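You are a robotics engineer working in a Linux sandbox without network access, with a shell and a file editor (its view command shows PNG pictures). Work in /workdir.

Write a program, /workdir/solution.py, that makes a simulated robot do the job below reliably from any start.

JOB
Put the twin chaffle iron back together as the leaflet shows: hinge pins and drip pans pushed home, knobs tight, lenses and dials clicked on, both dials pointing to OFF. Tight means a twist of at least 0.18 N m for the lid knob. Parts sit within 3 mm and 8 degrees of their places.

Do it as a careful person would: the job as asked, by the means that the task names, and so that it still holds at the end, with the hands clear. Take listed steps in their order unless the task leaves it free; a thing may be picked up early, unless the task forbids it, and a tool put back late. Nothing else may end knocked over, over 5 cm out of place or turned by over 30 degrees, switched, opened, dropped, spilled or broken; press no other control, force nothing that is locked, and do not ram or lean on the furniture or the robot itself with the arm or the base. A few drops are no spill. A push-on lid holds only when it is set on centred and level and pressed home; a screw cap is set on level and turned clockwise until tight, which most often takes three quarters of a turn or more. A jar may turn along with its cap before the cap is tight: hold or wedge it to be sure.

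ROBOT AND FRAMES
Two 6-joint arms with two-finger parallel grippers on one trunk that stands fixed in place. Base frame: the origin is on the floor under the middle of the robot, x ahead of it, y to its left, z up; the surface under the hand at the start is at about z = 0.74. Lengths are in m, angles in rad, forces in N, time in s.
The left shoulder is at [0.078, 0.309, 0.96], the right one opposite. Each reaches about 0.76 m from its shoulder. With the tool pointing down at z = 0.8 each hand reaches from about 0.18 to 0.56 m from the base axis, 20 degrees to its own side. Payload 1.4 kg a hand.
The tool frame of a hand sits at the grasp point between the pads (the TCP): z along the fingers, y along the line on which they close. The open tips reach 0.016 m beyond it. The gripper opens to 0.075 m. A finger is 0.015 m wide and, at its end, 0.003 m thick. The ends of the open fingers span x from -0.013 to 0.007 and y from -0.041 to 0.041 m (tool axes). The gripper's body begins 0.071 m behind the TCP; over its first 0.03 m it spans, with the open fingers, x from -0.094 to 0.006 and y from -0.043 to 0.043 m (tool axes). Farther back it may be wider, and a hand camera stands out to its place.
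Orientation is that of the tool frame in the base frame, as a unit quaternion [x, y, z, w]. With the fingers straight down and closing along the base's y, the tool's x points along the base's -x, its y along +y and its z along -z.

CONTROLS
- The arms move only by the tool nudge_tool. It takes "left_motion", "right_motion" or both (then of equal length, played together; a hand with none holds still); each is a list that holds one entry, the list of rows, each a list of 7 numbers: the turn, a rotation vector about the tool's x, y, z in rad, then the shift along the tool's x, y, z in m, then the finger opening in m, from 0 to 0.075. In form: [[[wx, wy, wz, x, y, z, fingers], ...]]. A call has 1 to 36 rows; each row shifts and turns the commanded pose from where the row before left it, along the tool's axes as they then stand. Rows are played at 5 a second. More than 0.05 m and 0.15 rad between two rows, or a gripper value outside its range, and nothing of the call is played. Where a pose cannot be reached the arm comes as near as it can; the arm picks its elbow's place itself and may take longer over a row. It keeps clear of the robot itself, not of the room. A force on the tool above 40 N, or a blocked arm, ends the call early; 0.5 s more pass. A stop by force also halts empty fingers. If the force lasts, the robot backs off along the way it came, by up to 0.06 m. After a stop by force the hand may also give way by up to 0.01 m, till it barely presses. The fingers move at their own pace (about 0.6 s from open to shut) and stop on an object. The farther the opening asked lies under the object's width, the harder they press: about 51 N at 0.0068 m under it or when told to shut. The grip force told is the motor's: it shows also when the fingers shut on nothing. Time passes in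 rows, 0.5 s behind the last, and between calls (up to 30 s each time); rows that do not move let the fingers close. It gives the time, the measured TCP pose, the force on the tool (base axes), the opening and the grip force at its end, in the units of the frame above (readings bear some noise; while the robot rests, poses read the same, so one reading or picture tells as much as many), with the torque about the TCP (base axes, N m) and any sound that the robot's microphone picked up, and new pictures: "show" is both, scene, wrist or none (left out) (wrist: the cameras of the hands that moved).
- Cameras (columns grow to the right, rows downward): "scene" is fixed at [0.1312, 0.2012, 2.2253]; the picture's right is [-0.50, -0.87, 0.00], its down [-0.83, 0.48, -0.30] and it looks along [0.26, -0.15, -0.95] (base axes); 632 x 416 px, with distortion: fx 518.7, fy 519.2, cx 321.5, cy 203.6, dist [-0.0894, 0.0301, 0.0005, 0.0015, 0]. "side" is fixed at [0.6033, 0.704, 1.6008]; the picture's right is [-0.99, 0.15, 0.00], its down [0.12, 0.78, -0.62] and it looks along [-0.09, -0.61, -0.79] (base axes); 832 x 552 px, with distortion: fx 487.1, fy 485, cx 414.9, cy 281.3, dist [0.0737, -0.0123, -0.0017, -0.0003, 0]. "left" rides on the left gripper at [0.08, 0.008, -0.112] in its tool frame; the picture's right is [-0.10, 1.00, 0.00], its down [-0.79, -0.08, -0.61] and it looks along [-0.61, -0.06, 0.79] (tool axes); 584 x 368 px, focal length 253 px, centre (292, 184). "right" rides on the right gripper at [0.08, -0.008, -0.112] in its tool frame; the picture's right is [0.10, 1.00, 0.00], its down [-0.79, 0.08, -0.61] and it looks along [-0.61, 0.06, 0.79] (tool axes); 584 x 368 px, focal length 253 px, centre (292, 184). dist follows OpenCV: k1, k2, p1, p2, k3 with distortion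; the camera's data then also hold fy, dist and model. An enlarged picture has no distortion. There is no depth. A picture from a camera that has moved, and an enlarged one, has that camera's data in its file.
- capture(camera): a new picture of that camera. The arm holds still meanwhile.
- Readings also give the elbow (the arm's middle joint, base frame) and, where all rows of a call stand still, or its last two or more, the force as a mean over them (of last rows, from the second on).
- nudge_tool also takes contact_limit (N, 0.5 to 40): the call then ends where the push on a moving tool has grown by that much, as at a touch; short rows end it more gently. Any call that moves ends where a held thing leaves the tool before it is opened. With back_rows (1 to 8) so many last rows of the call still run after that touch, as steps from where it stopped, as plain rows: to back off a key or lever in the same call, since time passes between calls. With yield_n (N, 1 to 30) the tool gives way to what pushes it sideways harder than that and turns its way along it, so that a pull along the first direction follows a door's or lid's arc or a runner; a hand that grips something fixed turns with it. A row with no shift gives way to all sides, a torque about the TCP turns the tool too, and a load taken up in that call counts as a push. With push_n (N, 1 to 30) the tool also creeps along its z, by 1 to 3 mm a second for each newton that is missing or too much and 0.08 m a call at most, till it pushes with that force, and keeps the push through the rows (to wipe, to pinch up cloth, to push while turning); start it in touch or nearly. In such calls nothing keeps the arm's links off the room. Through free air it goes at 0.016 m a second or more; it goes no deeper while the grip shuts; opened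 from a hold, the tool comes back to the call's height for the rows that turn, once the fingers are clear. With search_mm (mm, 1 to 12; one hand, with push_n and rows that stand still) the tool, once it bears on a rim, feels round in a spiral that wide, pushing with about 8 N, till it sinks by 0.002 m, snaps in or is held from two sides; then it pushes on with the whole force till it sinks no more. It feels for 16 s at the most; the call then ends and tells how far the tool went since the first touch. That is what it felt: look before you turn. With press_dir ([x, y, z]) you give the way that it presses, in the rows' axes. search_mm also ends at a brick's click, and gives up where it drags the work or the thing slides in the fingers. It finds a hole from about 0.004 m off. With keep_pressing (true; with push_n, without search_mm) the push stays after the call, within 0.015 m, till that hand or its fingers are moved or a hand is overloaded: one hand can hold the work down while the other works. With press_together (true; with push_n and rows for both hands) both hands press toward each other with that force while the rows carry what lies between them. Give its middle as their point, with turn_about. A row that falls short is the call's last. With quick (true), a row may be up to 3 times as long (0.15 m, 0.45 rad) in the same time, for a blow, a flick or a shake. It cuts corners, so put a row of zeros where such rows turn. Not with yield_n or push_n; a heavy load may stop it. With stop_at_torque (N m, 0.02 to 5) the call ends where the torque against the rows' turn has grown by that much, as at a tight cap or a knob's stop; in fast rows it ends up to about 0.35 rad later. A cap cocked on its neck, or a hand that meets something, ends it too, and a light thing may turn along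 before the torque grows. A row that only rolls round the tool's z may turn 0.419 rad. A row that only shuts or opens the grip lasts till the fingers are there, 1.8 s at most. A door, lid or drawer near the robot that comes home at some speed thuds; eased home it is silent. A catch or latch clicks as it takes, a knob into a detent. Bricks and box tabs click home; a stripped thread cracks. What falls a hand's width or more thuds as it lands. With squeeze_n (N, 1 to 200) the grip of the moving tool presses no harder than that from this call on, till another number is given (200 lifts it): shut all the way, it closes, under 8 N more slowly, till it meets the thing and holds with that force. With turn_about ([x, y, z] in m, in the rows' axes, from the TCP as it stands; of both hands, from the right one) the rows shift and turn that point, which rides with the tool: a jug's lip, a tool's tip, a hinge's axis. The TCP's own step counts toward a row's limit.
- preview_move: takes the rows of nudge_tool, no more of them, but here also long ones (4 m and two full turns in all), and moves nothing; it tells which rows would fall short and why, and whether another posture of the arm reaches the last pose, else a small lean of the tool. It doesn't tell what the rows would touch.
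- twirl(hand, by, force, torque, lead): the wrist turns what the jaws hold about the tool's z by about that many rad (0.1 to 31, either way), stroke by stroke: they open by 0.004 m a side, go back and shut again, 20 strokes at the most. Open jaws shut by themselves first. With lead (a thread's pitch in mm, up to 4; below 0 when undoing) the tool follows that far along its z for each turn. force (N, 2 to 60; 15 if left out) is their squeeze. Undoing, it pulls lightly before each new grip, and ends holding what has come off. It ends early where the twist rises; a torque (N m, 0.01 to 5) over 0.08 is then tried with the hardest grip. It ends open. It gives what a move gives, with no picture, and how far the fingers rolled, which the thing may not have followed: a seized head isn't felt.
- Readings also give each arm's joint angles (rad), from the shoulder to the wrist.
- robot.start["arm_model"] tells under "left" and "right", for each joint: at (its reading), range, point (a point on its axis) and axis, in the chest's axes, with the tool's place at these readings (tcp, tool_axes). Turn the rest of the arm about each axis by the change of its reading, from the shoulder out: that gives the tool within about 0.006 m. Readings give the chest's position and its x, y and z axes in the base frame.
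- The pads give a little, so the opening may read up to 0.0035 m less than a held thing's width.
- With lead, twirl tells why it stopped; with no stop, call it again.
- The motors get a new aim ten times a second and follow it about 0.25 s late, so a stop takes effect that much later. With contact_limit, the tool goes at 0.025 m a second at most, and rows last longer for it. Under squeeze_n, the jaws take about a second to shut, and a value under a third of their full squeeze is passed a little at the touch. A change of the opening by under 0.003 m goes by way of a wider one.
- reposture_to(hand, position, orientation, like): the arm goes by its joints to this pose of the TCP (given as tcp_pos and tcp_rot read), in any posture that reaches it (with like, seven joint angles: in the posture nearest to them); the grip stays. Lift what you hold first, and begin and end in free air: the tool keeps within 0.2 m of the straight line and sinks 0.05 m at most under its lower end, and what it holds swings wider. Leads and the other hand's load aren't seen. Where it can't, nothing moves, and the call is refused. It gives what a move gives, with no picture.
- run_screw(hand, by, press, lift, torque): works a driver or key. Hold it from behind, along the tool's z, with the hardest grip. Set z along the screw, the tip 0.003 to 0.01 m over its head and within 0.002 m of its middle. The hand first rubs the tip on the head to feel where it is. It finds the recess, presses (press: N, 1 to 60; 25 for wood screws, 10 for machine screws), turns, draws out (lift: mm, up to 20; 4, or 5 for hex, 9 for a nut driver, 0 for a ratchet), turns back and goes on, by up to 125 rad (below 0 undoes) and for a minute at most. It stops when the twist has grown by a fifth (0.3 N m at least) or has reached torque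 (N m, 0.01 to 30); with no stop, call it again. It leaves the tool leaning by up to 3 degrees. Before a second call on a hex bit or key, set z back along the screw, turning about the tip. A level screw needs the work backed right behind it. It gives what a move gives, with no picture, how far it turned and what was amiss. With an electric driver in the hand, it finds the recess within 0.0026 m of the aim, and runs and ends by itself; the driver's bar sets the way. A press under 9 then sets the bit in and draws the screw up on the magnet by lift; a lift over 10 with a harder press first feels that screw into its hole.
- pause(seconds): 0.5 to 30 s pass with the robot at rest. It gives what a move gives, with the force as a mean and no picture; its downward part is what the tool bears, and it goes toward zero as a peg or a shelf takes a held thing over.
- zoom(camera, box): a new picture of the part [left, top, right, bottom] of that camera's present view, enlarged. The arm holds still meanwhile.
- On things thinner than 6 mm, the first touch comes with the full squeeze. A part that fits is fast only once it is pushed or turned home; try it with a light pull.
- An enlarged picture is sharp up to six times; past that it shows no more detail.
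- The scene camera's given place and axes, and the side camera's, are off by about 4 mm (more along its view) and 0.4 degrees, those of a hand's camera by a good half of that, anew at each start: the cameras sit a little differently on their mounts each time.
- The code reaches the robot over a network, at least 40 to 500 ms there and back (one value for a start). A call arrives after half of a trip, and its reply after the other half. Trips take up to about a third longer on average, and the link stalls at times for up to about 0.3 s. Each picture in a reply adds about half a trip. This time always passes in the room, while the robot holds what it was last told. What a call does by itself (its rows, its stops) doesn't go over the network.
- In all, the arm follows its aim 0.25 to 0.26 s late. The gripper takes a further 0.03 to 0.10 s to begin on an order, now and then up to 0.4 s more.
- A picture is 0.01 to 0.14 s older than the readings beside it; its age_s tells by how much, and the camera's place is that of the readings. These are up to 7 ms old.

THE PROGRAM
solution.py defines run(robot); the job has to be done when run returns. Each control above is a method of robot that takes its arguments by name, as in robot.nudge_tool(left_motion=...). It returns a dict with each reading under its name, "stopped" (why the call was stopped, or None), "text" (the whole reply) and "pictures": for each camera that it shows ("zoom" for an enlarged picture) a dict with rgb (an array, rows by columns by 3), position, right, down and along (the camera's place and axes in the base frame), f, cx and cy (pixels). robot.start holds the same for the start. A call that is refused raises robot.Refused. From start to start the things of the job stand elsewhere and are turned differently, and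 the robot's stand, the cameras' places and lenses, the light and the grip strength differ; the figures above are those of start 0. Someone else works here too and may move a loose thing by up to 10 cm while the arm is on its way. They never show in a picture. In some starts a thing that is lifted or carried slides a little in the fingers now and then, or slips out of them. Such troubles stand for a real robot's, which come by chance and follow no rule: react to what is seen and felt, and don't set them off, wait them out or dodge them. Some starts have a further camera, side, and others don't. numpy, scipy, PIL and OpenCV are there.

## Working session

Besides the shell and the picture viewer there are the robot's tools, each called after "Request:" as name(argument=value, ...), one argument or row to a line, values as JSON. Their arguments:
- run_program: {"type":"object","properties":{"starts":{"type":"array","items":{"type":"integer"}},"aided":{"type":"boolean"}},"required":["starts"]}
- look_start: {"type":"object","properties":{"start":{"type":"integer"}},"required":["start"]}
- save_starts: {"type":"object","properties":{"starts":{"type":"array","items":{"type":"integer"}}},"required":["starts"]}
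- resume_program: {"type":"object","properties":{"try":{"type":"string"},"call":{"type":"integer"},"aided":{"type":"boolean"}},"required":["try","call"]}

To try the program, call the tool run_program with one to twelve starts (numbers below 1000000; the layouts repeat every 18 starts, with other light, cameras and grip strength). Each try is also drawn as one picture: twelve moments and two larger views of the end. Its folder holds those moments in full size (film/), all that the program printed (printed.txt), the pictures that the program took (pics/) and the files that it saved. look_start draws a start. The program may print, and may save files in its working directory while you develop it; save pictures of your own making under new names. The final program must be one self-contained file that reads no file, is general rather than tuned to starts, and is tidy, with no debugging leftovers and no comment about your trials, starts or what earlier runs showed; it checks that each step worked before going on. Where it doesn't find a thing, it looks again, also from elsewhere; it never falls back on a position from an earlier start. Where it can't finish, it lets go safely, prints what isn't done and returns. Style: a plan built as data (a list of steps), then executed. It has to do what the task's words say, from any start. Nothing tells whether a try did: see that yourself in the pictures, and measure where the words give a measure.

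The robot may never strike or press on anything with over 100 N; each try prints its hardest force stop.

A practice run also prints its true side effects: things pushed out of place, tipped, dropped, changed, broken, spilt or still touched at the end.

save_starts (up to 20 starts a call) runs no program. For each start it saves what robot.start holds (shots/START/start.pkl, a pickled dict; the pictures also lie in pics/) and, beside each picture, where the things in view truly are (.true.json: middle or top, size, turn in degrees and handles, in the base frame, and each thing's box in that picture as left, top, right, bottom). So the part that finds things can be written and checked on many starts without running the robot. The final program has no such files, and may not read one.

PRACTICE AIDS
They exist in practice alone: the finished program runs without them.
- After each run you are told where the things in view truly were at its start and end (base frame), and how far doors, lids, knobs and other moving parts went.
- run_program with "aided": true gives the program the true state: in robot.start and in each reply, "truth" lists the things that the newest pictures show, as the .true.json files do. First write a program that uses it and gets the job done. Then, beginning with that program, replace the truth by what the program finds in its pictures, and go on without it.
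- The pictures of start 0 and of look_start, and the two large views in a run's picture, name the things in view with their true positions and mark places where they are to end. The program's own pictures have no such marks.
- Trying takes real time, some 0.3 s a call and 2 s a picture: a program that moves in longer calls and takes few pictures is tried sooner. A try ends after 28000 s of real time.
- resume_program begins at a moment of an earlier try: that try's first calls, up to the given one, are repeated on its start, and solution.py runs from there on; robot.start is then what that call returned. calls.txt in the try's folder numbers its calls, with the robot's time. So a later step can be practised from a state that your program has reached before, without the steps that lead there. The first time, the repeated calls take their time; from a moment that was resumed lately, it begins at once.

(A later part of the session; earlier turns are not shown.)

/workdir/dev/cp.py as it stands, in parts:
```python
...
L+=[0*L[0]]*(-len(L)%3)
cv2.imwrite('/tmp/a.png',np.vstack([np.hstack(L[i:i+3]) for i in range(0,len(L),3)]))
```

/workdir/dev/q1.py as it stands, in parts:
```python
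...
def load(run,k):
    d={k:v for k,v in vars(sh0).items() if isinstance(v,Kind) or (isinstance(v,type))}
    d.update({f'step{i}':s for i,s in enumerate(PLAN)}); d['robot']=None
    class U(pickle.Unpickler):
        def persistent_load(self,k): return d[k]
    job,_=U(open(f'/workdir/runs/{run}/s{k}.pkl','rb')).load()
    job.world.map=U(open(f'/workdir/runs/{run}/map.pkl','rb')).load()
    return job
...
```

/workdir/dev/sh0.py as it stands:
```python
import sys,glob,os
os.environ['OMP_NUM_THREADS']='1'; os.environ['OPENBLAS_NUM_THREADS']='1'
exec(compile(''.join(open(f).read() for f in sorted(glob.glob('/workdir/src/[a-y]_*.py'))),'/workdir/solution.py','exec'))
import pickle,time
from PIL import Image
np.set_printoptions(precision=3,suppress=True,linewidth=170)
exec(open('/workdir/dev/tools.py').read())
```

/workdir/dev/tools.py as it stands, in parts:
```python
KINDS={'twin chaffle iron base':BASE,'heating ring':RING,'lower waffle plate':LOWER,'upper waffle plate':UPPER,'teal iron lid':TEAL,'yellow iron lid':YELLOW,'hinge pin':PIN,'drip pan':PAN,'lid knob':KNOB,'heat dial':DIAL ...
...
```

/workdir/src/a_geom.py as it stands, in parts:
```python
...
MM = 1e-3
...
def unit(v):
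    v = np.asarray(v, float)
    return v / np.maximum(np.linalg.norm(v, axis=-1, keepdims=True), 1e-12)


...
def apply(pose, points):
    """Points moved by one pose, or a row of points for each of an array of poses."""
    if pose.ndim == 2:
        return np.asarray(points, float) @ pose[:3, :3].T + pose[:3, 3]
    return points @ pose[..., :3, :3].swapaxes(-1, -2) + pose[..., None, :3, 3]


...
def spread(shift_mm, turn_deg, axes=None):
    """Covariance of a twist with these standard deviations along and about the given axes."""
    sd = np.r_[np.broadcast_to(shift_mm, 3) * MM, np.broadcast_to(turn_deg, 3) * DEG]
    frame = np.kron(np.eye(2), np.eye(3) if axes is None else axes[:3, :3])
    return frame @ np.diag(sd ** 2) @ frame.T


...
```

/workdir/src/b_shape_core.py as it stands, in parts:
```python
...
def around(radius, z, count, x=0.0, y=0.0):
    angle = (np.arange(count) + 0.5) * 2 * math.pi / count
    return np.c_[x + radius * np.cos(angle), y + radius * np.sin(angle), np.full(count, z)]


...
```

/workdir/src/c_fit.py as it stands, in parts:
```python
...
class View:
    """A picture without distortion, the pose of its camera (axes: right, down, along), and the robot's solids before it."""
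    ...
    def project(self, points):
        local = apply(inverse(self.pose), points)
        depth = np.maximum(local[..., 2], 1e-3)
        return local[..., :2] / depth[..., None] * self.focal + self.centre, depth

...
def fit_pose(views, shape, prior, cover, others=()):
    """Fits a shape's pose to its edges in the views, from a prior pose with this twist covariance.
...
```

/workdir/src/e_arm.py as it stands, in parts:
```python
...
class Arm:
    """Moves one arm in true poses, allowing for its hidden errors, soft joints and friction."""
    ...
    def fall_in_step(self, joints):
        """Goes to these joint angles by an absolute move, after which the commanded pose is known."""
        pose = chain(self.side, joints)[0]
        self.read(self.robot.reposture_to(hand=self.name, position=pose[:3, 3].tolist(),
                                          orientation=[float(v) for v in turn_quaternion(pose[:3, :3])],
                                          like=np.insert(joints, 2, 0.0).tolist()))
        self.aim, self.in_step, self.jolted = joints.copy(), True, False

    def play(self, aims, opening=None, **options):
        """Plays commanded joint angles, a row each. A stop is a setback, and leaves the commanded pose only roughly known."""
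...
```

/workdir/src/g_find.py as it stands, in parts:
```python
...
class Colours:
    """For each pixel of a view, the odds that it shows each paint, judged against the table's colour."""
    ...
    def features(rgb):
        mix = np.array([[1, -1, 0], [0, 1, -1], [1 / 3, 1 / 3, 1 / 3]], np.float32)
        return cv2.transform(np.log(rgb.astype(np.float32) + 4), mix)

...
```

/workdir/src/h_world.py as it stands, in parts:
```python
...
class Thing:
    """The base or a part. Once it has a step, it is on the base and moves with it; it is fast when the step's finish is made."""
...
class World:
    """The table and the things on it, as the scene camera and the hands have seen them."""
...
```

Request:
run_program(
  starts=[31,4],
  aided=true,
)

```text
start 31: the program ran to its end; ended at 40 s after 18 calls; force stops 0; side effects: none; picture: runs/038_start31/film.png
truly, at the start (base frame, m): twin chaffle iron base middle [0.527, 0.068, 0.781], turned -89.0 degrees; heating ring middle [0.361, 0.255, 0.744], turned 178.0 degrees; lower waffle plate middle [0.544, 0.337, 0.748], turned -5.0 degrees; upper waffle plate middle [0.312, 0.531, 0.764], turned 2.0 degrees; teal iron lid middle [0.518, 0.522, 0.755], turned -153.0 degrees; hinge pin middle [0.767, 0.393, 0.748], turned -89.0 degrees; drip pan middle [0.693, 0.268, 0.75], turned -177.0 degrees; heating ring middle [0.366, -0.124, 0.744], turned 177.0 degrees; lower waffle plate middle [0.571, -0.162, 0.748], turned -84.0 degrees; upper waffle plate middle [0.417, -0.397, 0.764], turned -11.0 degrees; yellow iron lid middle [0.561, -0.399, 0.755], turned -2.0 degrees; hinge pin middle [0.688, -0.001, 0.748], turned 140.0 degrees; drip pan middle [0.724, -0.256, 0.75], turned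 136.0 degrees; lid knob middle [0.369, -0.041, 0.75], turned 69.0 degrees; heat dial middle [0.328, 0.174, 0.749], turned -158.0 degrees; lamp lens middle [0.386, 0.423, 0.747], turned -170.0 degrees
truly, at the end (base frame, m): twin chaffle iron base middle [0.527, 0.068, 0.781], turned -89.0 degrees; heating ring middle [0.361, 0.255, 0.744], turned 178.0 degrees; lower waffle plate middle [0.544, 0.337, 0.748], turned -5.0 degrees; upper waffle plate middle [0.312, 0.531, 0.764], turned 2.0 degrees; teal iron lid middle [0.518, 0.522, 0.755], turned -153.0 degrees; hinge pin middle [0.767, 0.393, 0.748], turned -89.0 degrees; drip pan middle [0.693, 0.268, 0.75], turned -177.0 degrees; heating ring middle [0.366, -0.124, 0.744], turned 177.0 degrees; lower waffle plate middle [0.571, -0.162, 0.748], turned -84.0 degrees; upper waffle plate middle [0.417, -0.397, 0.764], turned -11.0 degrees; yellow iron lid middle [0.561, -0.399, 0.755], turned -2.0 degrees; hinge pin middle [0.688, -0.001, 0.748], turned 140.0 degrees; drip pan middle [0.724, -0.256, 0.75], turned 136.0 degrees; lid knob middle [0.369, -0.041, 0.75], turned 69.0 degrees; heat dial middle [0.328, 0.174, 0.749], turned -158.0 degrees; lamp lens middle [0.386, 0.423, 0.747], turned -170.0 degrees
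left  aim [-0.6  0.3  1.2  1.5] q [-0.597  0.291  1.208  1.487] [-1. -1. -1.] [0.03, -0.02, -0.02] z 1.05
left  aim [-0.6  0.3  0.8  1.5] q [-0.6    0.295  0.802  1.48 ] [-2. -2. -2.] [0.04, -0.06, 0.04] z 1.15
left  aim [-0.6  0.3  0.5  1.5] q [-0.599  0.305  0.51   1.474] [1. 1. 3.] [-0.01, -0.07, 0.0] z 1.23
left  aim [-0.6  0.7  0.5  1.5] q [-0.595  0.683  0.539  1.405] [ 2.  1. -0.] [0.16, -0.2, -0.02] z 1.07
left  aim [-0.6  1.   0.5  1.5] q [-0.599  0.989  0.548  1.368] [ 5.  3. -2.] [0.25, -0.31, 0.0] z 0.93
left  aim [-0.6   1.17  0.5   1.5 ] q [-0.599  1.152  0.545  1.342] [-2. -0. -1.] [0.34, -0.45, 0.01] z 0.85
left  aim [-0.6  1.   0.8  1.5] q [-0.6    1.016  0.775  1.415] [ 4.  2. -1.] [0.19, -0.28, 0.0] z 0.87
left  aim [-0.6  0.7  1.2  1.5] q [-0.601  0.711  1.198  1.465] [ 0.  0. -1.] [0.11, -0.1, -0.02] z 0.91
right  aim [-0.6  0.3  1.2  1.5] q [-0.596  0.312  1.197  1.498] [ 2.  0. -0.] [0.01, 0.01, 0.0] z 1.04
right  aim [-0.6  0.3  0.8  1.5] q [-0.599  0.316  0.783  1.505] [-0.  1. -3.] [-0.04, -0.05, 0.02] z 1.15
right  aim [-0.6  0.3  0.5  1.5] q [-0.601  0.305  0.494  1.497] [-2.  3. -4.] [-0.06, -0.07, -0.02] z 1.23
right  aim [-0.6  0.7  0.5  1.5] q [-0.601  0.711  0.471  1.501] [ 1. -1.  1.] [-0.02, -0.05, 0.02] z 1.07
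right  aim [-0.6  1.   0.5  1.5] q [-0.605  0.977  0.531  1.473] [ 0. -1.  1.] [0.01, -0.04, 0.0] z 0.94
right  aim [-0.6   1.17  0.5   1.5 ] q [-0.604  1.147  0.548  1.461] [ 2. -1.  0.] [-0.02, -0.05, 0.01] z 0.86
right  aim [-0.6  1.   0.8  1.5] q [-0.601  1.006  0.819  1.487] [ 1. -1. -0.] [-0.03, -0.02, 0.04] z 0.87
right  aim [-0.6  0.7  1.2  1.5] q [-0.599  0.711  1.203  1.491] [ 3. -2.  0.] [0.01, -0.04, -0.04] z 0.91

start 4: the program ran to its end; ended at 39 s after 18 calls; force stops 0; side effects: none; picture: runs/038_start4/film.png
truly, at the start (base frame, m): twin chaffle iron base middle [0.579, -0.065, 0.781], turned 177.0 degrees; heating ring middle [0.488, 0.098, 0.744], turned -174.0 degrees; lower waffle plate middle [0.488, 0.21, 0.748], turned -91.0 degrees; upper waffle plate middle [0.396, 0.437, 0.764], turned 91.0 degrees; teal iron lid middle [0.566, 0.389, 0.755], turned 109.0 degrees; hinge pin middle [0.694, 0.333, 0.748], turned 126.0 degrees; drip pan middle [0.657, 0.171, 0.75], turned -174.0 degrees; heating ring middle [0.371, -0.093, 0.744], turned 94.0 degrees; lower waffle plate middle [0.487, -0.272, 0.748], turned -82.0 degrees; upper waffle plate middle [0.383, -0.437, 0.764], turned -6.0 degrees; yellow iron lid middle [0.598, -0.476, 0.755], turned 175.0 degrees; hinge pin middle [0.524, -0.366, 0.748], turned 7.0 degrees; drip pan middle [0.651, -0.277, 0.75], turned -154.0 degrees; lid knob middle [0.364, -0.161, 0.75], turned 119.0 degrees; heat dial middle [0.325, 0.168, 0.749], turned -5.0 degrees; lamp lens middle [0.293, -0.011, 0.747], turned -118.0 degrees
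truly, at the end (base frame, m): twin chaffle iron base middle [0.579, -0.065, 0.781], turned 177.0 degrees; heating ring middle [0.488, 0.098, 0.744], turned -174.0 degrees; lower waffle plate middle [0.488, 0.21, 0.748], turned -91.0 degrees; upper waffle plate middle [0.396, 0.437, 0.764], turned 91.0 degrees; teal iron lid middle [0.566, 0.389, 0.755], turned 109.0 degrees; hinge pin middle [0.694, 0.333, 0.748], turned 126.0 degrees; drip pan middle [0.657, 0.171, 0.75], turned -174.0 degrees; heating ring middle [0.371, -0.093, 0.744], turned 94.0 degrees; lower waffle plate middle [0.487, -0.272, 0.748], turned -82.0 degrees; upper waffle plate middle [0.383, -0.437, 0.764], turned -6.0 degrees; yellow iron lid middle [0.598, -0.476, 0.755], turned 175.0 degrees; hinge pin middle [0.524, -0.366, 0.748], turned 7.0 degrees; drip pan middle [0.651, -0.277, 0.75], turned -154.0 degrees; lid knob middle [0.364, -0.161, 0.75], turned 119.0 degrees; heat dial middle [0.325, 0.168, 0.749], turned -5.0 degrees; lamp lens middle [0.293, -0.011, 0.747], turned -118.0 degrees
left  aim [-0.6  0.3  1.2  1.5] q [-0.596  0.292  1.206  1.486] [0. 1. 1.] [0.03, 0.0, -0.05] z 1.05
left  aim [-0.6  0.3  0.8  1.5] q [-0.595  0.297  0.804  1.493] [-1. -0. -0.] [0.05, -0.04, -0.01] z 1.15
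left  aim [-0.6  0.3  0.5  1.5] q [-0.597  0.307  0.48   1.506] [-3. -2. -5.] [0.04, -0.04, -0.01] z 1.24
left  aim [-0.6  0.7  0.5  1.5] q [-0.6    0.679  0.525  1.482] [-2. -3. -2.] [0.01, 0.0, 0.0] z 1.07
left  aim [-0.6  1.   0.5  1.5] q [-0.602  0.994  0.531  1.465] [4. 3. 1.] [0.07, -0.03, 0.01] z 0.93
left  aim [-0.6   1.17  0.5   1.5 ] q [-0.601  1.161  0.534  1.459] [3. 2. 0.] [0.01, -0.03, 0.01] z 0.85
left  aim [-0.6  1.   0.8  1.5] q [-0.602  0.996  0.832  1.477] [4. 3. 1.] [0.01, -0.03, -0.03] z 0.87
left  aim [-0.6  0.7  1.2  1.5] q [-0.603  0.714  1.192  1.496] [2. 1. 0.] [0.05, 0.0, 0.0] z 0.91
right  aim [-0.6  0.3  1.2  1.5] q [-0.596  0.296  1.203  1.492] [-1.  1. -1.] [-0.05, -0.01, -0.01] z 1.05
right  aim [-0.6  0.3  0.8  1.5] q [-0.595  0.296  0.818  1.48 ] [ 2. -2.  3.] [-0.01, 0.01, 0.0] z 1.15
right  aim [-0.6  0.3  0.5  1.5] q [-0.597  0.293  0.52   1.472] [ 1. -0.  2.] [0.02, -0.06, 0.0] z 1.23
right  aim [-0.6  0.7  0.5  1.5] q [-0.602  0.71   0.483  1.503] [-1.  0. -0.] [-0.02, -0.05, 0.0] z 1.07
right  aim [-0.6  1.   0.5  1.5] q [-0.602  0.972  0.571  1.453] [ 1. -0. -0.] [0.03, -0.01, 0.04] z 0.93
right  aim [-0.6   1.17  0.5   1.5 ] q [-0.603  1.154  0.545  1.47 ] [-2.  2. -1.] [0.0, -0.05, 0.0] z 0.86
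right  aim [-0.6  1.   0.8  1.5] q [-0.602  1.018  0.799  1.498] [-1.  0. -1.] [0.02, -0.04, 0.02] z 0.87
right  aim [-0.6  0.7  1.2  1.5] q [-0.603  0.712  1.193  1.492] [ 4. -2.  1.] [-0.02, -0.03, -0.02] z 0.91
```

```bash
cd /workdir && python3 - <<'EOF'
import glob,re,collections
for f in sorted(glob.glob('runs/0[12][0-9]*/log.txt')+glob.glob('runs/03[0-4]*/log.txt')):
    n=0;big=[]
    for l in open(f):
        m=re.match(r'\s+follow (.) t=(\d+).*lag \[([^\]]*)\]',l)
        if m:
            v=[float(x) for x in m[3].split()]; n+=1
            if v[3]>45: big.append((m[1],m[2],v[1:4]))
    if n>20: print(f[5:-8],n,len(big),big[:3])
EOF
```

```text
021_start2 103 0 []
```

```bash
cd /workdir && cat src/a_geom.py src/e_arm.py > solution.py && cat >> solution.py <<'EOF'

def run(robot):
    for name in ('left', 'right'):
        a = Arm(robot, name); out = []
        a.fall_in_step(np.array([-0.6, 0.3, 1.2, 1.2, 1.57, 0]))
        for q2, q3 in ((0.7, 1.2), (0.7, 0.5), (1.1, 0.5), (1.0, 0.8)):
            q = np.array([-0.6, q2, q3, 1.5, 1.57, 0])
            try: a.play([q - (0, 0, 0, 0.3, 0, 0), q, q, q])
            except Setback as e: print(e); a.fall_in_step(a.joints)
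            out.append(round(1e3 * (a.aim - a.joints)[1:4].sum()))
        print(name, out)
EOF
```

```text
(no output)
```

Request:
run_program(
  starts=[27,28,29,30,32,33],
  aided=true,
)

```text
start 27: the program ran to its end; ended at 27 s after 10 calls; force stops 0; side effects: none; picture: runs/039_start27/film.png
truly, at the start (base frame, m): twin chaffle iron base middle [0.526, -0.011, 0.781], turned -91.0 degrees; heating ring middle [0.334, 0.239, 0.744], turned -164.0 degrees; lower waffle plate middle [0.482, 0.237, 0.748], turned -78.0 degrees; upper waffle plate middle [0.384, 0.446, 0.764], turned 0.0 degrees; teal iron lid middle [0.527, 0.423, 0.755], turned -9.0 degrees; hinge pin middle [0.737, 0.243, 0.748], turned 48.0 degrees; drip pan middle [0.726, 0.352, 0.75], turned -163.0 degrees; heating ring middle [0.37, -0.267, 0.744], turned -73.0 degrees; lower waffle plate middle [0.504, -0.263, 0.748], turned -93.0 degrees; upper waffle plate middle [0.357, -0.481, 0.764], turned -12.0 degrees; yellow iron lid middle [0.581, -0.417, 0.755], turned -98.0 degrees; hinge pin middle [0.671, -0.104, 0.748], turned -89.0 degrees; drip pan middle [0.745, -0.324, 0.75], turned 155.0 degrees; lid knob middle [0.312, 0.333, 0.75], turned 144.0 degrees; heat dial middle [0.374, -0.025, 0.749], turned 173.0 degrees; lamp lens middle [0.297, -0.124, 0.747], turned -83.0 degrees
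truly, at the end (base frame, m): twin chaffle iron base middle [0.526, -0.011, 0.781], turned -91.0 degrees; heating ring middle [0.334, 0.239, 0.744], turned -164.0 degrees; lower waffle plate middle [0.482, 0.237, 0.748], turned -78.0 degrees; upper waffle plate middle [0.384, 0.446, 0.764], turned 0.0 degrees; teal iron lid middle [0.527, 0.423, 0.755], turned -9.0 degrees; hinge pin middle [0.737, 0.243, 0.748], turned 48.0 degrees; drip pan middle [0.726, 0.352, 0.75], turned -163.0 degrees; heating ring middle [0.37, -0.267, 0.744], turned -73.0 degrees; lower waffle plate middle [0.504, -0.263, 0.748], turned -93.0 degrees; upper waffle plate middle [0.357, -0.481, 0.764], turned -12.0 degrees; yellow iron lid middle [0.581, -0.417, 0.755], turned -98.0 degrees; hinge pin middle [0.671, -0.104, 0.748], turned -89.0 degrees; drip pan middle [0.745, -0.324, 0.75], turned 155.0 degrees; lid knob middle [0.312, 0.333, 0.75], turned 144.0 degrees; heat dial middle [0.374, -0.025, 0.749], turned 173.0 degrees; lamp lens middle [0.297, -0.124, 0.747], turned -83.0 degrees
left [17, -5, 7, -14]
right [14, -8, 12, -3]

start 28: the program ran to its end; ended at 26 s after 10 calls; force stops 0; side effects: none; picture: runs/039_start28/film.png
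truly, at the start (base frame, m): twin chaffle iron base middle [0.534, -0.12, 0.781], turned -90.0 degrees; heating ring middle [0.31, 0.195, 0.744], turned 54.0 degrees; lower waffle plate middle [0.462, 0.156, 0.748], turned -83.0 degrees; upper waffle plate middle [0.353, 0.324, 0.764], turned -169.0 degrees; teal iron lid middle [0.577, 0.351, 0.755], turned -105.0 degrees; hinge pin middle [0.386, 0.033, 0.748], turned -56.0 degrees; drip pan middle [0.674, 0.152, 0.75], turned 120.0 degrees; heating ring middle [0.291, -0.363, 0.744], turned 82.0 degrees; lower waffle plate middle [0.531, -0.378, 0.748], turned -89.0 degrees; upper waffle plate middle [0.391, -0.521, 0.764], turned 16.0 degrees; yellow iron lid middle [0.64, -0.568, 0.755], turned -5.0 degrees; hinge pin middle [0.692, -0.134, 0.748], turned 46.0 degrees; drip pan middle [0.678, -0.355, 0.75], turned -102.0 degrees; lid knob middle [0.362, -0.052, 0.75], turned -129.0 degrees; heat dial middle [0.315, 0.006, 0.749], turned 56.0 degrees; lamp lens middle [0.432, -0.362, 0.747], turned -83.0 degrees
truly, at the end (base frame, m): twin chaffle iron base middle [0.534, -0.12, 0.781], turned -90.0 degrees; heating ring middle [0.31, 0.195, 0.744], turned 54.0 degrees; lower waffle plate middle [0.462, 0.156, 0.748], turned -83.0 degrees; upper waffle plate middle [0.353, 0.324, 0.764], turned -169.0 degrees; teal iron lid middle [0.577, 0.351, 0.755], turned -105.0 degrees; hinge pin middle [0.386, 0.033, 0.748], turned -56.0 degrees; drip pan middle [0.674, 0.152, 0.75], turned 120.0 degrees; heating ring middle [0.291, -0.363, 0.744], turned 82.0 degrees; lower waffle plate middle [0.531, -0.378, 0.748], turned -89.0 degrees; upper waffle plate middle [0.391, -0.521, 0.764], turned 16.0 degrees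; yellow iron lid middle [0.64, -0.568, 0.755], turned -5.0 degrees; hinge pin middle [0.692, -0.134, 0.748], turned 46.0 degrees; drip pan middle [0.678, -0.355, 0.75], turned -102.0 degrees; lid knob middle [0.362, -0.052, 0.75], turned -129.0 degrees; heat dial middle [0.315, 0.006, 0.749], turned 56.0 degrees; lamp lens middle [0.432, -0.362, 0.747], turned -83.0 degrees
left [17, -5, 19, -14]
right [21, -11, 7, -5]

start 29: the program ran to its end; ended at 23 s after 10 calls; force stops 0; side effects: none; picture: runs/039_start29/film.png
truly, at the start (base frame, m): twin chaffle iron base middle [0.534, -0.02, 0.781], turned -90.0 degrees; heating ring middle [0.542, 0.37, 0.744], turned 119.0 degrees; lower waffle plate middle [0.544, 0.201, 0.748], turned -93.0 degrees; upper waffle plate middle [0.389, 0.471, 0.764], turned -84.0 degrees; teal iron lid middle [0.694, 0.374, 0.755], turned -87.0 degrees; hinge pin middle [0.695, -0.095, 0.748], turned 131.0 degrees; drip pan middle [0.685, 0.227, 0.75], turned 9.0 degrees; heating ring middle [0.425, -0.372, 0.744], turned 163.0 degrees; lower waffle plate middle [0.472, -0.266, 0.748], turned -89.0 degrees; upper waffle plate middle [0.372, -0.477, 0.764], turned 89.0 degrees; yellow iron lid middle [0.647, -0.503, 0.755], turned -70.0 degrees; hinge pin middle [0.383, -0.138, 0.748], turned -65.0 degrees; drip pan middle [0.664, -0.249, 0.75], turned -178.0 degrees; lid knob middle [0.383, -0.006, 0.75], turned 18.0 degrees; heat dial middle [0.356, 0.333, 0.749], turned -177.0 degrees; lamp lens middle [0.317, -0.061, 0.747], turned -23.0 degrees
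truly, at the end (base frame, m): twin chaffle iron base middle [0.534, -0.02, 0.781], turned -90.0 degrees; heating ring middle [0.542, 0.37, 0.744], turned 119.0 degrees; lower waffle plate middle [0.544, 0.201, 0.748], turned -93.0 degrees; upper waffle plate middle [0.389, 0.471, 0.764], turned -84.0 degrees; teal iron lid middle [0.694, 0.374, 0.755], turned -87.0 degrees; hinge pin middle [0.695, -0.095, 0.748], turned 131.0 degrees; drip pan middle [0.685, 0.227, 0.75], turned 9.0 degrees; heating ring middle [0.425, -0.372, 0.744], turned 163.0 degrees; lower waffle plate middle [0.472, -0.266, 0.748], turned -89.0 degrees; upper waffle plate middle [0.372, -0.477, 0.764], turned 89.0 degrees; yellow iron lid middle [0.647, -0.503, 0.755], turned -70.0 degrees; hinge pin middle [0.383, -0.138, 0.748], turned -65.0 degrees; drip pan middle [0.664, -0.249, 0.75], turned -178.0 degrees; lid knob middle [0.383, -0.006, 0.75], turned 18.0 degrees; heat dial middle [0.356, 0.333, 0.749], turned -177.0 degrees; lamp lens middle [0.317, -0.061, 0.747], turned -23.0 degrees
left [13, 8, 0, -11]
right [11, 4, -5, -10]

start 30: the program ran to its end; ended at 23 s after 10 calls; force stops 0; side effects: none; picture: runs/039_start30/film.png
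truly, at the start (base frame, m): twin chaffle iron base middle [0.534, -0.02, 0.781], turned -90.0 degrees; heating ring middle [0.375, 0.119, 0.744], turned 171.0 degrees; lower waffle plate middle [0.526, 0.216, 0.748], turned 93.0 degrees; upper waffle plate middle [0.408, 0.416, 0.764], turned 29.0 degrees; teal iron lid middle [0.638, 0.396, 0.755], turned 151.0 degrees; hinge pin middle [0.342, 0.209, 0.748], turned 158.0 degrees; drip pan middle [0.79, 0.266, 0.75], turned 76.0 degrees; heating ring middle [0.318, -0.282, 0.744], turned 73.0 degrees; lower waffle plate middle [0.471, -0.274, 0.748], turned -3.0 degrees; upper waffle plate middle [0.382, -0.441, 0.764], turned -119.0 degrees; yellow iron lid middle [0.705, -0.462, 0.755], turned 16.0 degrees; hinge pin middle [0.69, -0.208, 0.748], turned -129.0 degrees; drip pan middle [0.657, -0.316, 0.75], turned -87.0 degrees; lid knob middle [0.302, -0.135, 0.75], turned -135.0 degrees; heat dial middle [0.372, 0.025, 0.749], turned -104.0 degrees; lamp lens middle [0.343, -0.06, 0.747], turned 80.0 degrees
truly, at the end (base frame, m): twin chaffle iron base middle [0.534, -0.02, 0.781], turned -90.0 degrees; heating ring middle [0.375, 0.119, 0.744], turned 171.0 degrees; lower waffle plate middle [0.526, 0.216, 0.748], turned 93.0 degrees; upper waffle plate middle [0.408, 0.416, 0.764], turned 29.0 degrees; teal iron lid middle [0.638, 0.396, 0.755], turned 151.0 degrees; hinge pin middle [0.342, 0.209, 0.748], turned 158.0 degrees; drip pan middle [0.79, 0.266, 0.75], turned 76.0 degrees; heating ring middle [0.318, -0.282, 0.744], turned 73.0 degrees; lower waffle plate middle [0.471, -0.274, 0.748], turned -3.0 degrees; upper waffle plate middle [0.382, -0.441, 0.764], turned -119.0 degrees; yellow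 iron lid middle [0.705, -0.462, 0.755], turned 16.0 degrees; hinge pin middle [0.69, -0.208, 0.748], turned -129.0 degrees; drip pan middle [0.657, -0.316, 0.75], turned -87.0 degrees; lid knob middle [0.302, -0.135, 0.75], turned -135.0 degrees; heat dial middle [0.372, 0.025, 0.749], turned -104.0 degrees; lamp lens middle [0.343, -0.06, 0.747], turned 80.0 degrees
left [14, 6, -15, -1]
right [19, 14, -12, -7]

start 32: the program ran to its end; ended at 23 s after 10 calls; force stops 0; side effects: none; picture: runs/039_start32/film.png
truly, at the start (base frame, m): twin chaffle iron base middle [0.577, -0.172, 0.781], turned 4.0 degrees; heating ring middle [0.363, 0.102, 0.744], turned -120.0 degrees; lower waffle plate middle [0.498, 0.176, 0.748], turned -79.0 degrees; upper waffle plate middle [0.384, 0.345, 0.764], turned 66.0 degrees; teal iron lid middle [0.706, 0.241, 0.755], turned -26.0 degrees; hinge pin middle [0.499, 0.053, 0.748], turned -41.0 degrees; drip pan middle [0.644, 0.007, 0.75], turned 115.0 degrees; heating ring middle [0.352, -0.328, 0.744], turned 127.0 degrees; lower waffle plate middle [0.492, -0.41, 0.748], turned -92.0 degrees; upper waffle plate middle [0.343, -0.541, 0.764], turned -91.0 degrees; yellow iron lid middle [0.569, -0.598, 0.755], turned 138.0 degrees; hinge pin middle [0.659, -0.36, 0.748], turned 119.0 degrees; drip pan middle [0.761, -0.432, 0.75], turned -161.0 degrees; lid knob middle [0.304, -0.111, 0.75], turned -135.0 degrees; heat dial middle [0.429, 0.016, 0.749], turned 12.0 degrees; lamp lens middle [0.476, -0.002, 0.747], turned 17.0 degrees
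truly, at the end (base frame, m): twin chaffle iron base middle [0.577, -0.172, 0.781], turned 4.0 degrees; heating ring middle [0.363, 0.102, 0.744], turned -120.0 degrees; lower waffle plate middle [0.498, 0.176, 0.748], turned -79.0 degrees; upper waffle plate middle [0.384, 0.345, 0.764], turned 66.0 degrees; teal iron lid middle [0.706, 0.241, 0.755], turned -26.0 degrees; hinge pin middle [0.499, 0.053, 0.748], turned -41.0 degrees; drip pan middle [0.644, 0.007, 0.75], turned 115.0 degrees; heating ring middle [0.352, -0.328, 0.744], turned 127.0 degrees; lower waffle plate middle [0.492, -0.41, 0.748], turned -92.0 degrees; upper waffle plate middle [0.343, -0.541, 0.764], turned -91.0 degrees; yellow iron lid middle [0.569, -0.598, 0.755], turned 138.0 degrees; hinge pin middle [0.659, -0.36, 0.748], turned 119.0 degrees; drip pan middle [0.761, -0.432, 0.75], turned -161.0 degrees; lid knob middle [0.304, -0.111, 0.75], turned -135.0 degrees; heat dial middle [0.429, 0.016, 0.749], turned 12.0 degrees; lamp lens middle [0.476, -0.002, 0.747], turned 17.0 degrees
left [15, -1, -7, -2]
right [11, 9, 12, -3]

start 33: the program ran to its end; ended at 23 s after 10 calls; force stops 0; side effects: none; picture: runs/039_start33/film.png
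truly, at the start (base frame, m): twin chaffle iron base middle [0.533, 0.016, 0.781], turned -92.0 degrees; heating ring middle [0.324, 0.288, 0.744], turned -162.0 degrees; lower waffle plate middle [0.479, 0.268, 0.748], turned -93.0 degrees; upper waffle plate middle [0.423, 0.431, 0.764], turned 139.0 degrees; teal iron lid middle [0.722, 0.438, 0.755], turned 123.0 degrees; hinge pin middle [0.688, -0.011, 0.748], turned 57.0 degrees; drip pan middle [0.658, 0.289, 0.75], turned -102.0 degrees; heating ring middle [0.325, -0.216, 0.744], turned 23.0 degrees; lower waffle plate middle [0.451, -0.226, 0.748], turned -89.0 degrees; upper waffle plate middle [0.379, -0.374, 0.764], turned 23.0 degrees; yellow iron lid middle [0.573, -0.383, 0.755], turned 80.0 degrees; hinge pin middle [0.701, -0.347, 0.748], turned -47.0 degrees; drip pan middle [0.709, -0.237, 0.75], turned -95.0 degrees; lid knob middle [0.3, 0.171, 0.75], turned 32.0 degrees; heat dial middle [0.392, 0.038, 0.749], turned 178.0 degrees; lamp lens middle [0.291, 0.113, 0.747], turned 62.0 degrees
truly, at the end (base frame, m): twin chaffle iron base middle [0.533, 0.016, 0.781], turned -92.0 degrees; heating ring middle [0.324, 0.288, 0.744], turned -162.0 degrees; lower waffle plate middle [0.479, 0.268, 0.748], turned -93.0 degrees; upper waffle plate middle [0.423, 0.431, 0.764], turned 139.0 degrees; teal iron lid middle [0.722, 0.438, 0.755], turned 123.0 degrees; hinge pin middle [0.688, -0.011, 0.748], turned 57.0 degrees; drip pan middle [0.658, 0.289, 0.75], turned -102.0 degrees; heating ring middle [0.325, -0.216, 0.744], turned 23.0 degrees; lower waffle plate middle [0.451, -0.226, 0.748], turned -89.0 degrees; upper waffle plate middle [0.379, -0.374, 0.764], turned 23.0 degrees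; yellow iron lid middle [0.573, -0.383, 0.755], turned 80.0 degrees; hinge pin middle [0.701, -0.347, 0.748], turned -47.0 degrees; drip pan middle [0.709, -0.237, 0.75], turned -95.0 degrees; lid knob middle [0.3, 0.171, 0.75], turned 32.0 degrees; heat dial middle [0.392, 0.038, 0.749], turned 178.0 degrees; lamp lens middle [0.291, 0.113, 0.747], turned 62.0 degrees
left [15, 13, 4, -5]
right [21, 2, 13, -19]
```

```bash
cd /workdir/dev && cat > q9.py <<'EOF'
from sh0 import *
import sh0
K={k.name:k for k in KINDS.values()}
out=[];last=None
for f in sorted(glob.glob('/workdir/runs/03[24]*/f/*.pkl')):
    d=pickle.load(open(f,'rb')); k=K[d['kind']]
    if k not in CANS or d.get('hand',1) is None or d['views'][0][0].shape[1]!=584: continue
    W=World(None); W.things=[Thing(K[n],p) for n,p in d['things']]; t=Thing(k,d['fit'])
    vs=[View(dict(rgb=r,f=fo,cx=c[0]+.5,cy=c[1]+.5),p) for r,fo,c,p in d['views']]
    g=W.fit(t,vs,t.pose,spread(1,1))
    if g.seen<0.55 or g.count<100: continue
    v=vs[1]; bore=k.tell.shape.radius/MM
    for pose in (g.pose,g.pose@k.tell.flip):
        cos=-unit(v.pose[:3,3]-pose[:3,3])@pose[:3,2]
        if cos<0.05: continue
        def shade(r):
            px=v.project(apply(pose,np.vstack([around(x,0,16) for x in r])*MM))[0].astype(np.float32)
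            return np.median(Colours.features(cv2.remap(v.rgb,px[None],None,cv2.INTER_LINEAR))[...,2])
        c=shade([bore+1.5,bore+2.5])-shade([.25*bore,.5*bore,.75*bore])
        e=fit_pose(vs,k.tell.shape,pose,spread(.7,.5)).seen
        px=v.project(pose[:3,3])[0]; s=int(v.focal/np.linalg.norm(v.pose[:3,3]-pose[:3,3])*k.shape.radius*1.5)
        im=cv2.resize(cv2.getRectSubPix(v.rgb,(2*s,2*s),tuple(map(float,px))),(125,125))[...,::-1].copy()
        if k is KNOB: im=np.clip(im*2.0,0,255).astype(np.uint8)
        cv2.putText(im,'%.2f e%.2f'%(c,e),(2,14),0,0.5,(0,255,0),1); cv2.putText(im,'cos %.2f'%cos,(2,120),0,0.5,(0,255,255),1)
        key=(f[:28],k.name,round(cos,1))
        if key!=last: out.append((k.name,im))
        last=key
out=[i for _,i in sorted(out,key=lambda x:x[0])]
while len(out)%12: out.append(0*out[0])
cv2.imwrite('/tmp/a.png',np.vstack([np.hstack(out[i:i+12]) for i in range(0,len(out),12)]))
EOF
python3 q9.py
```

```text
(no output)
```

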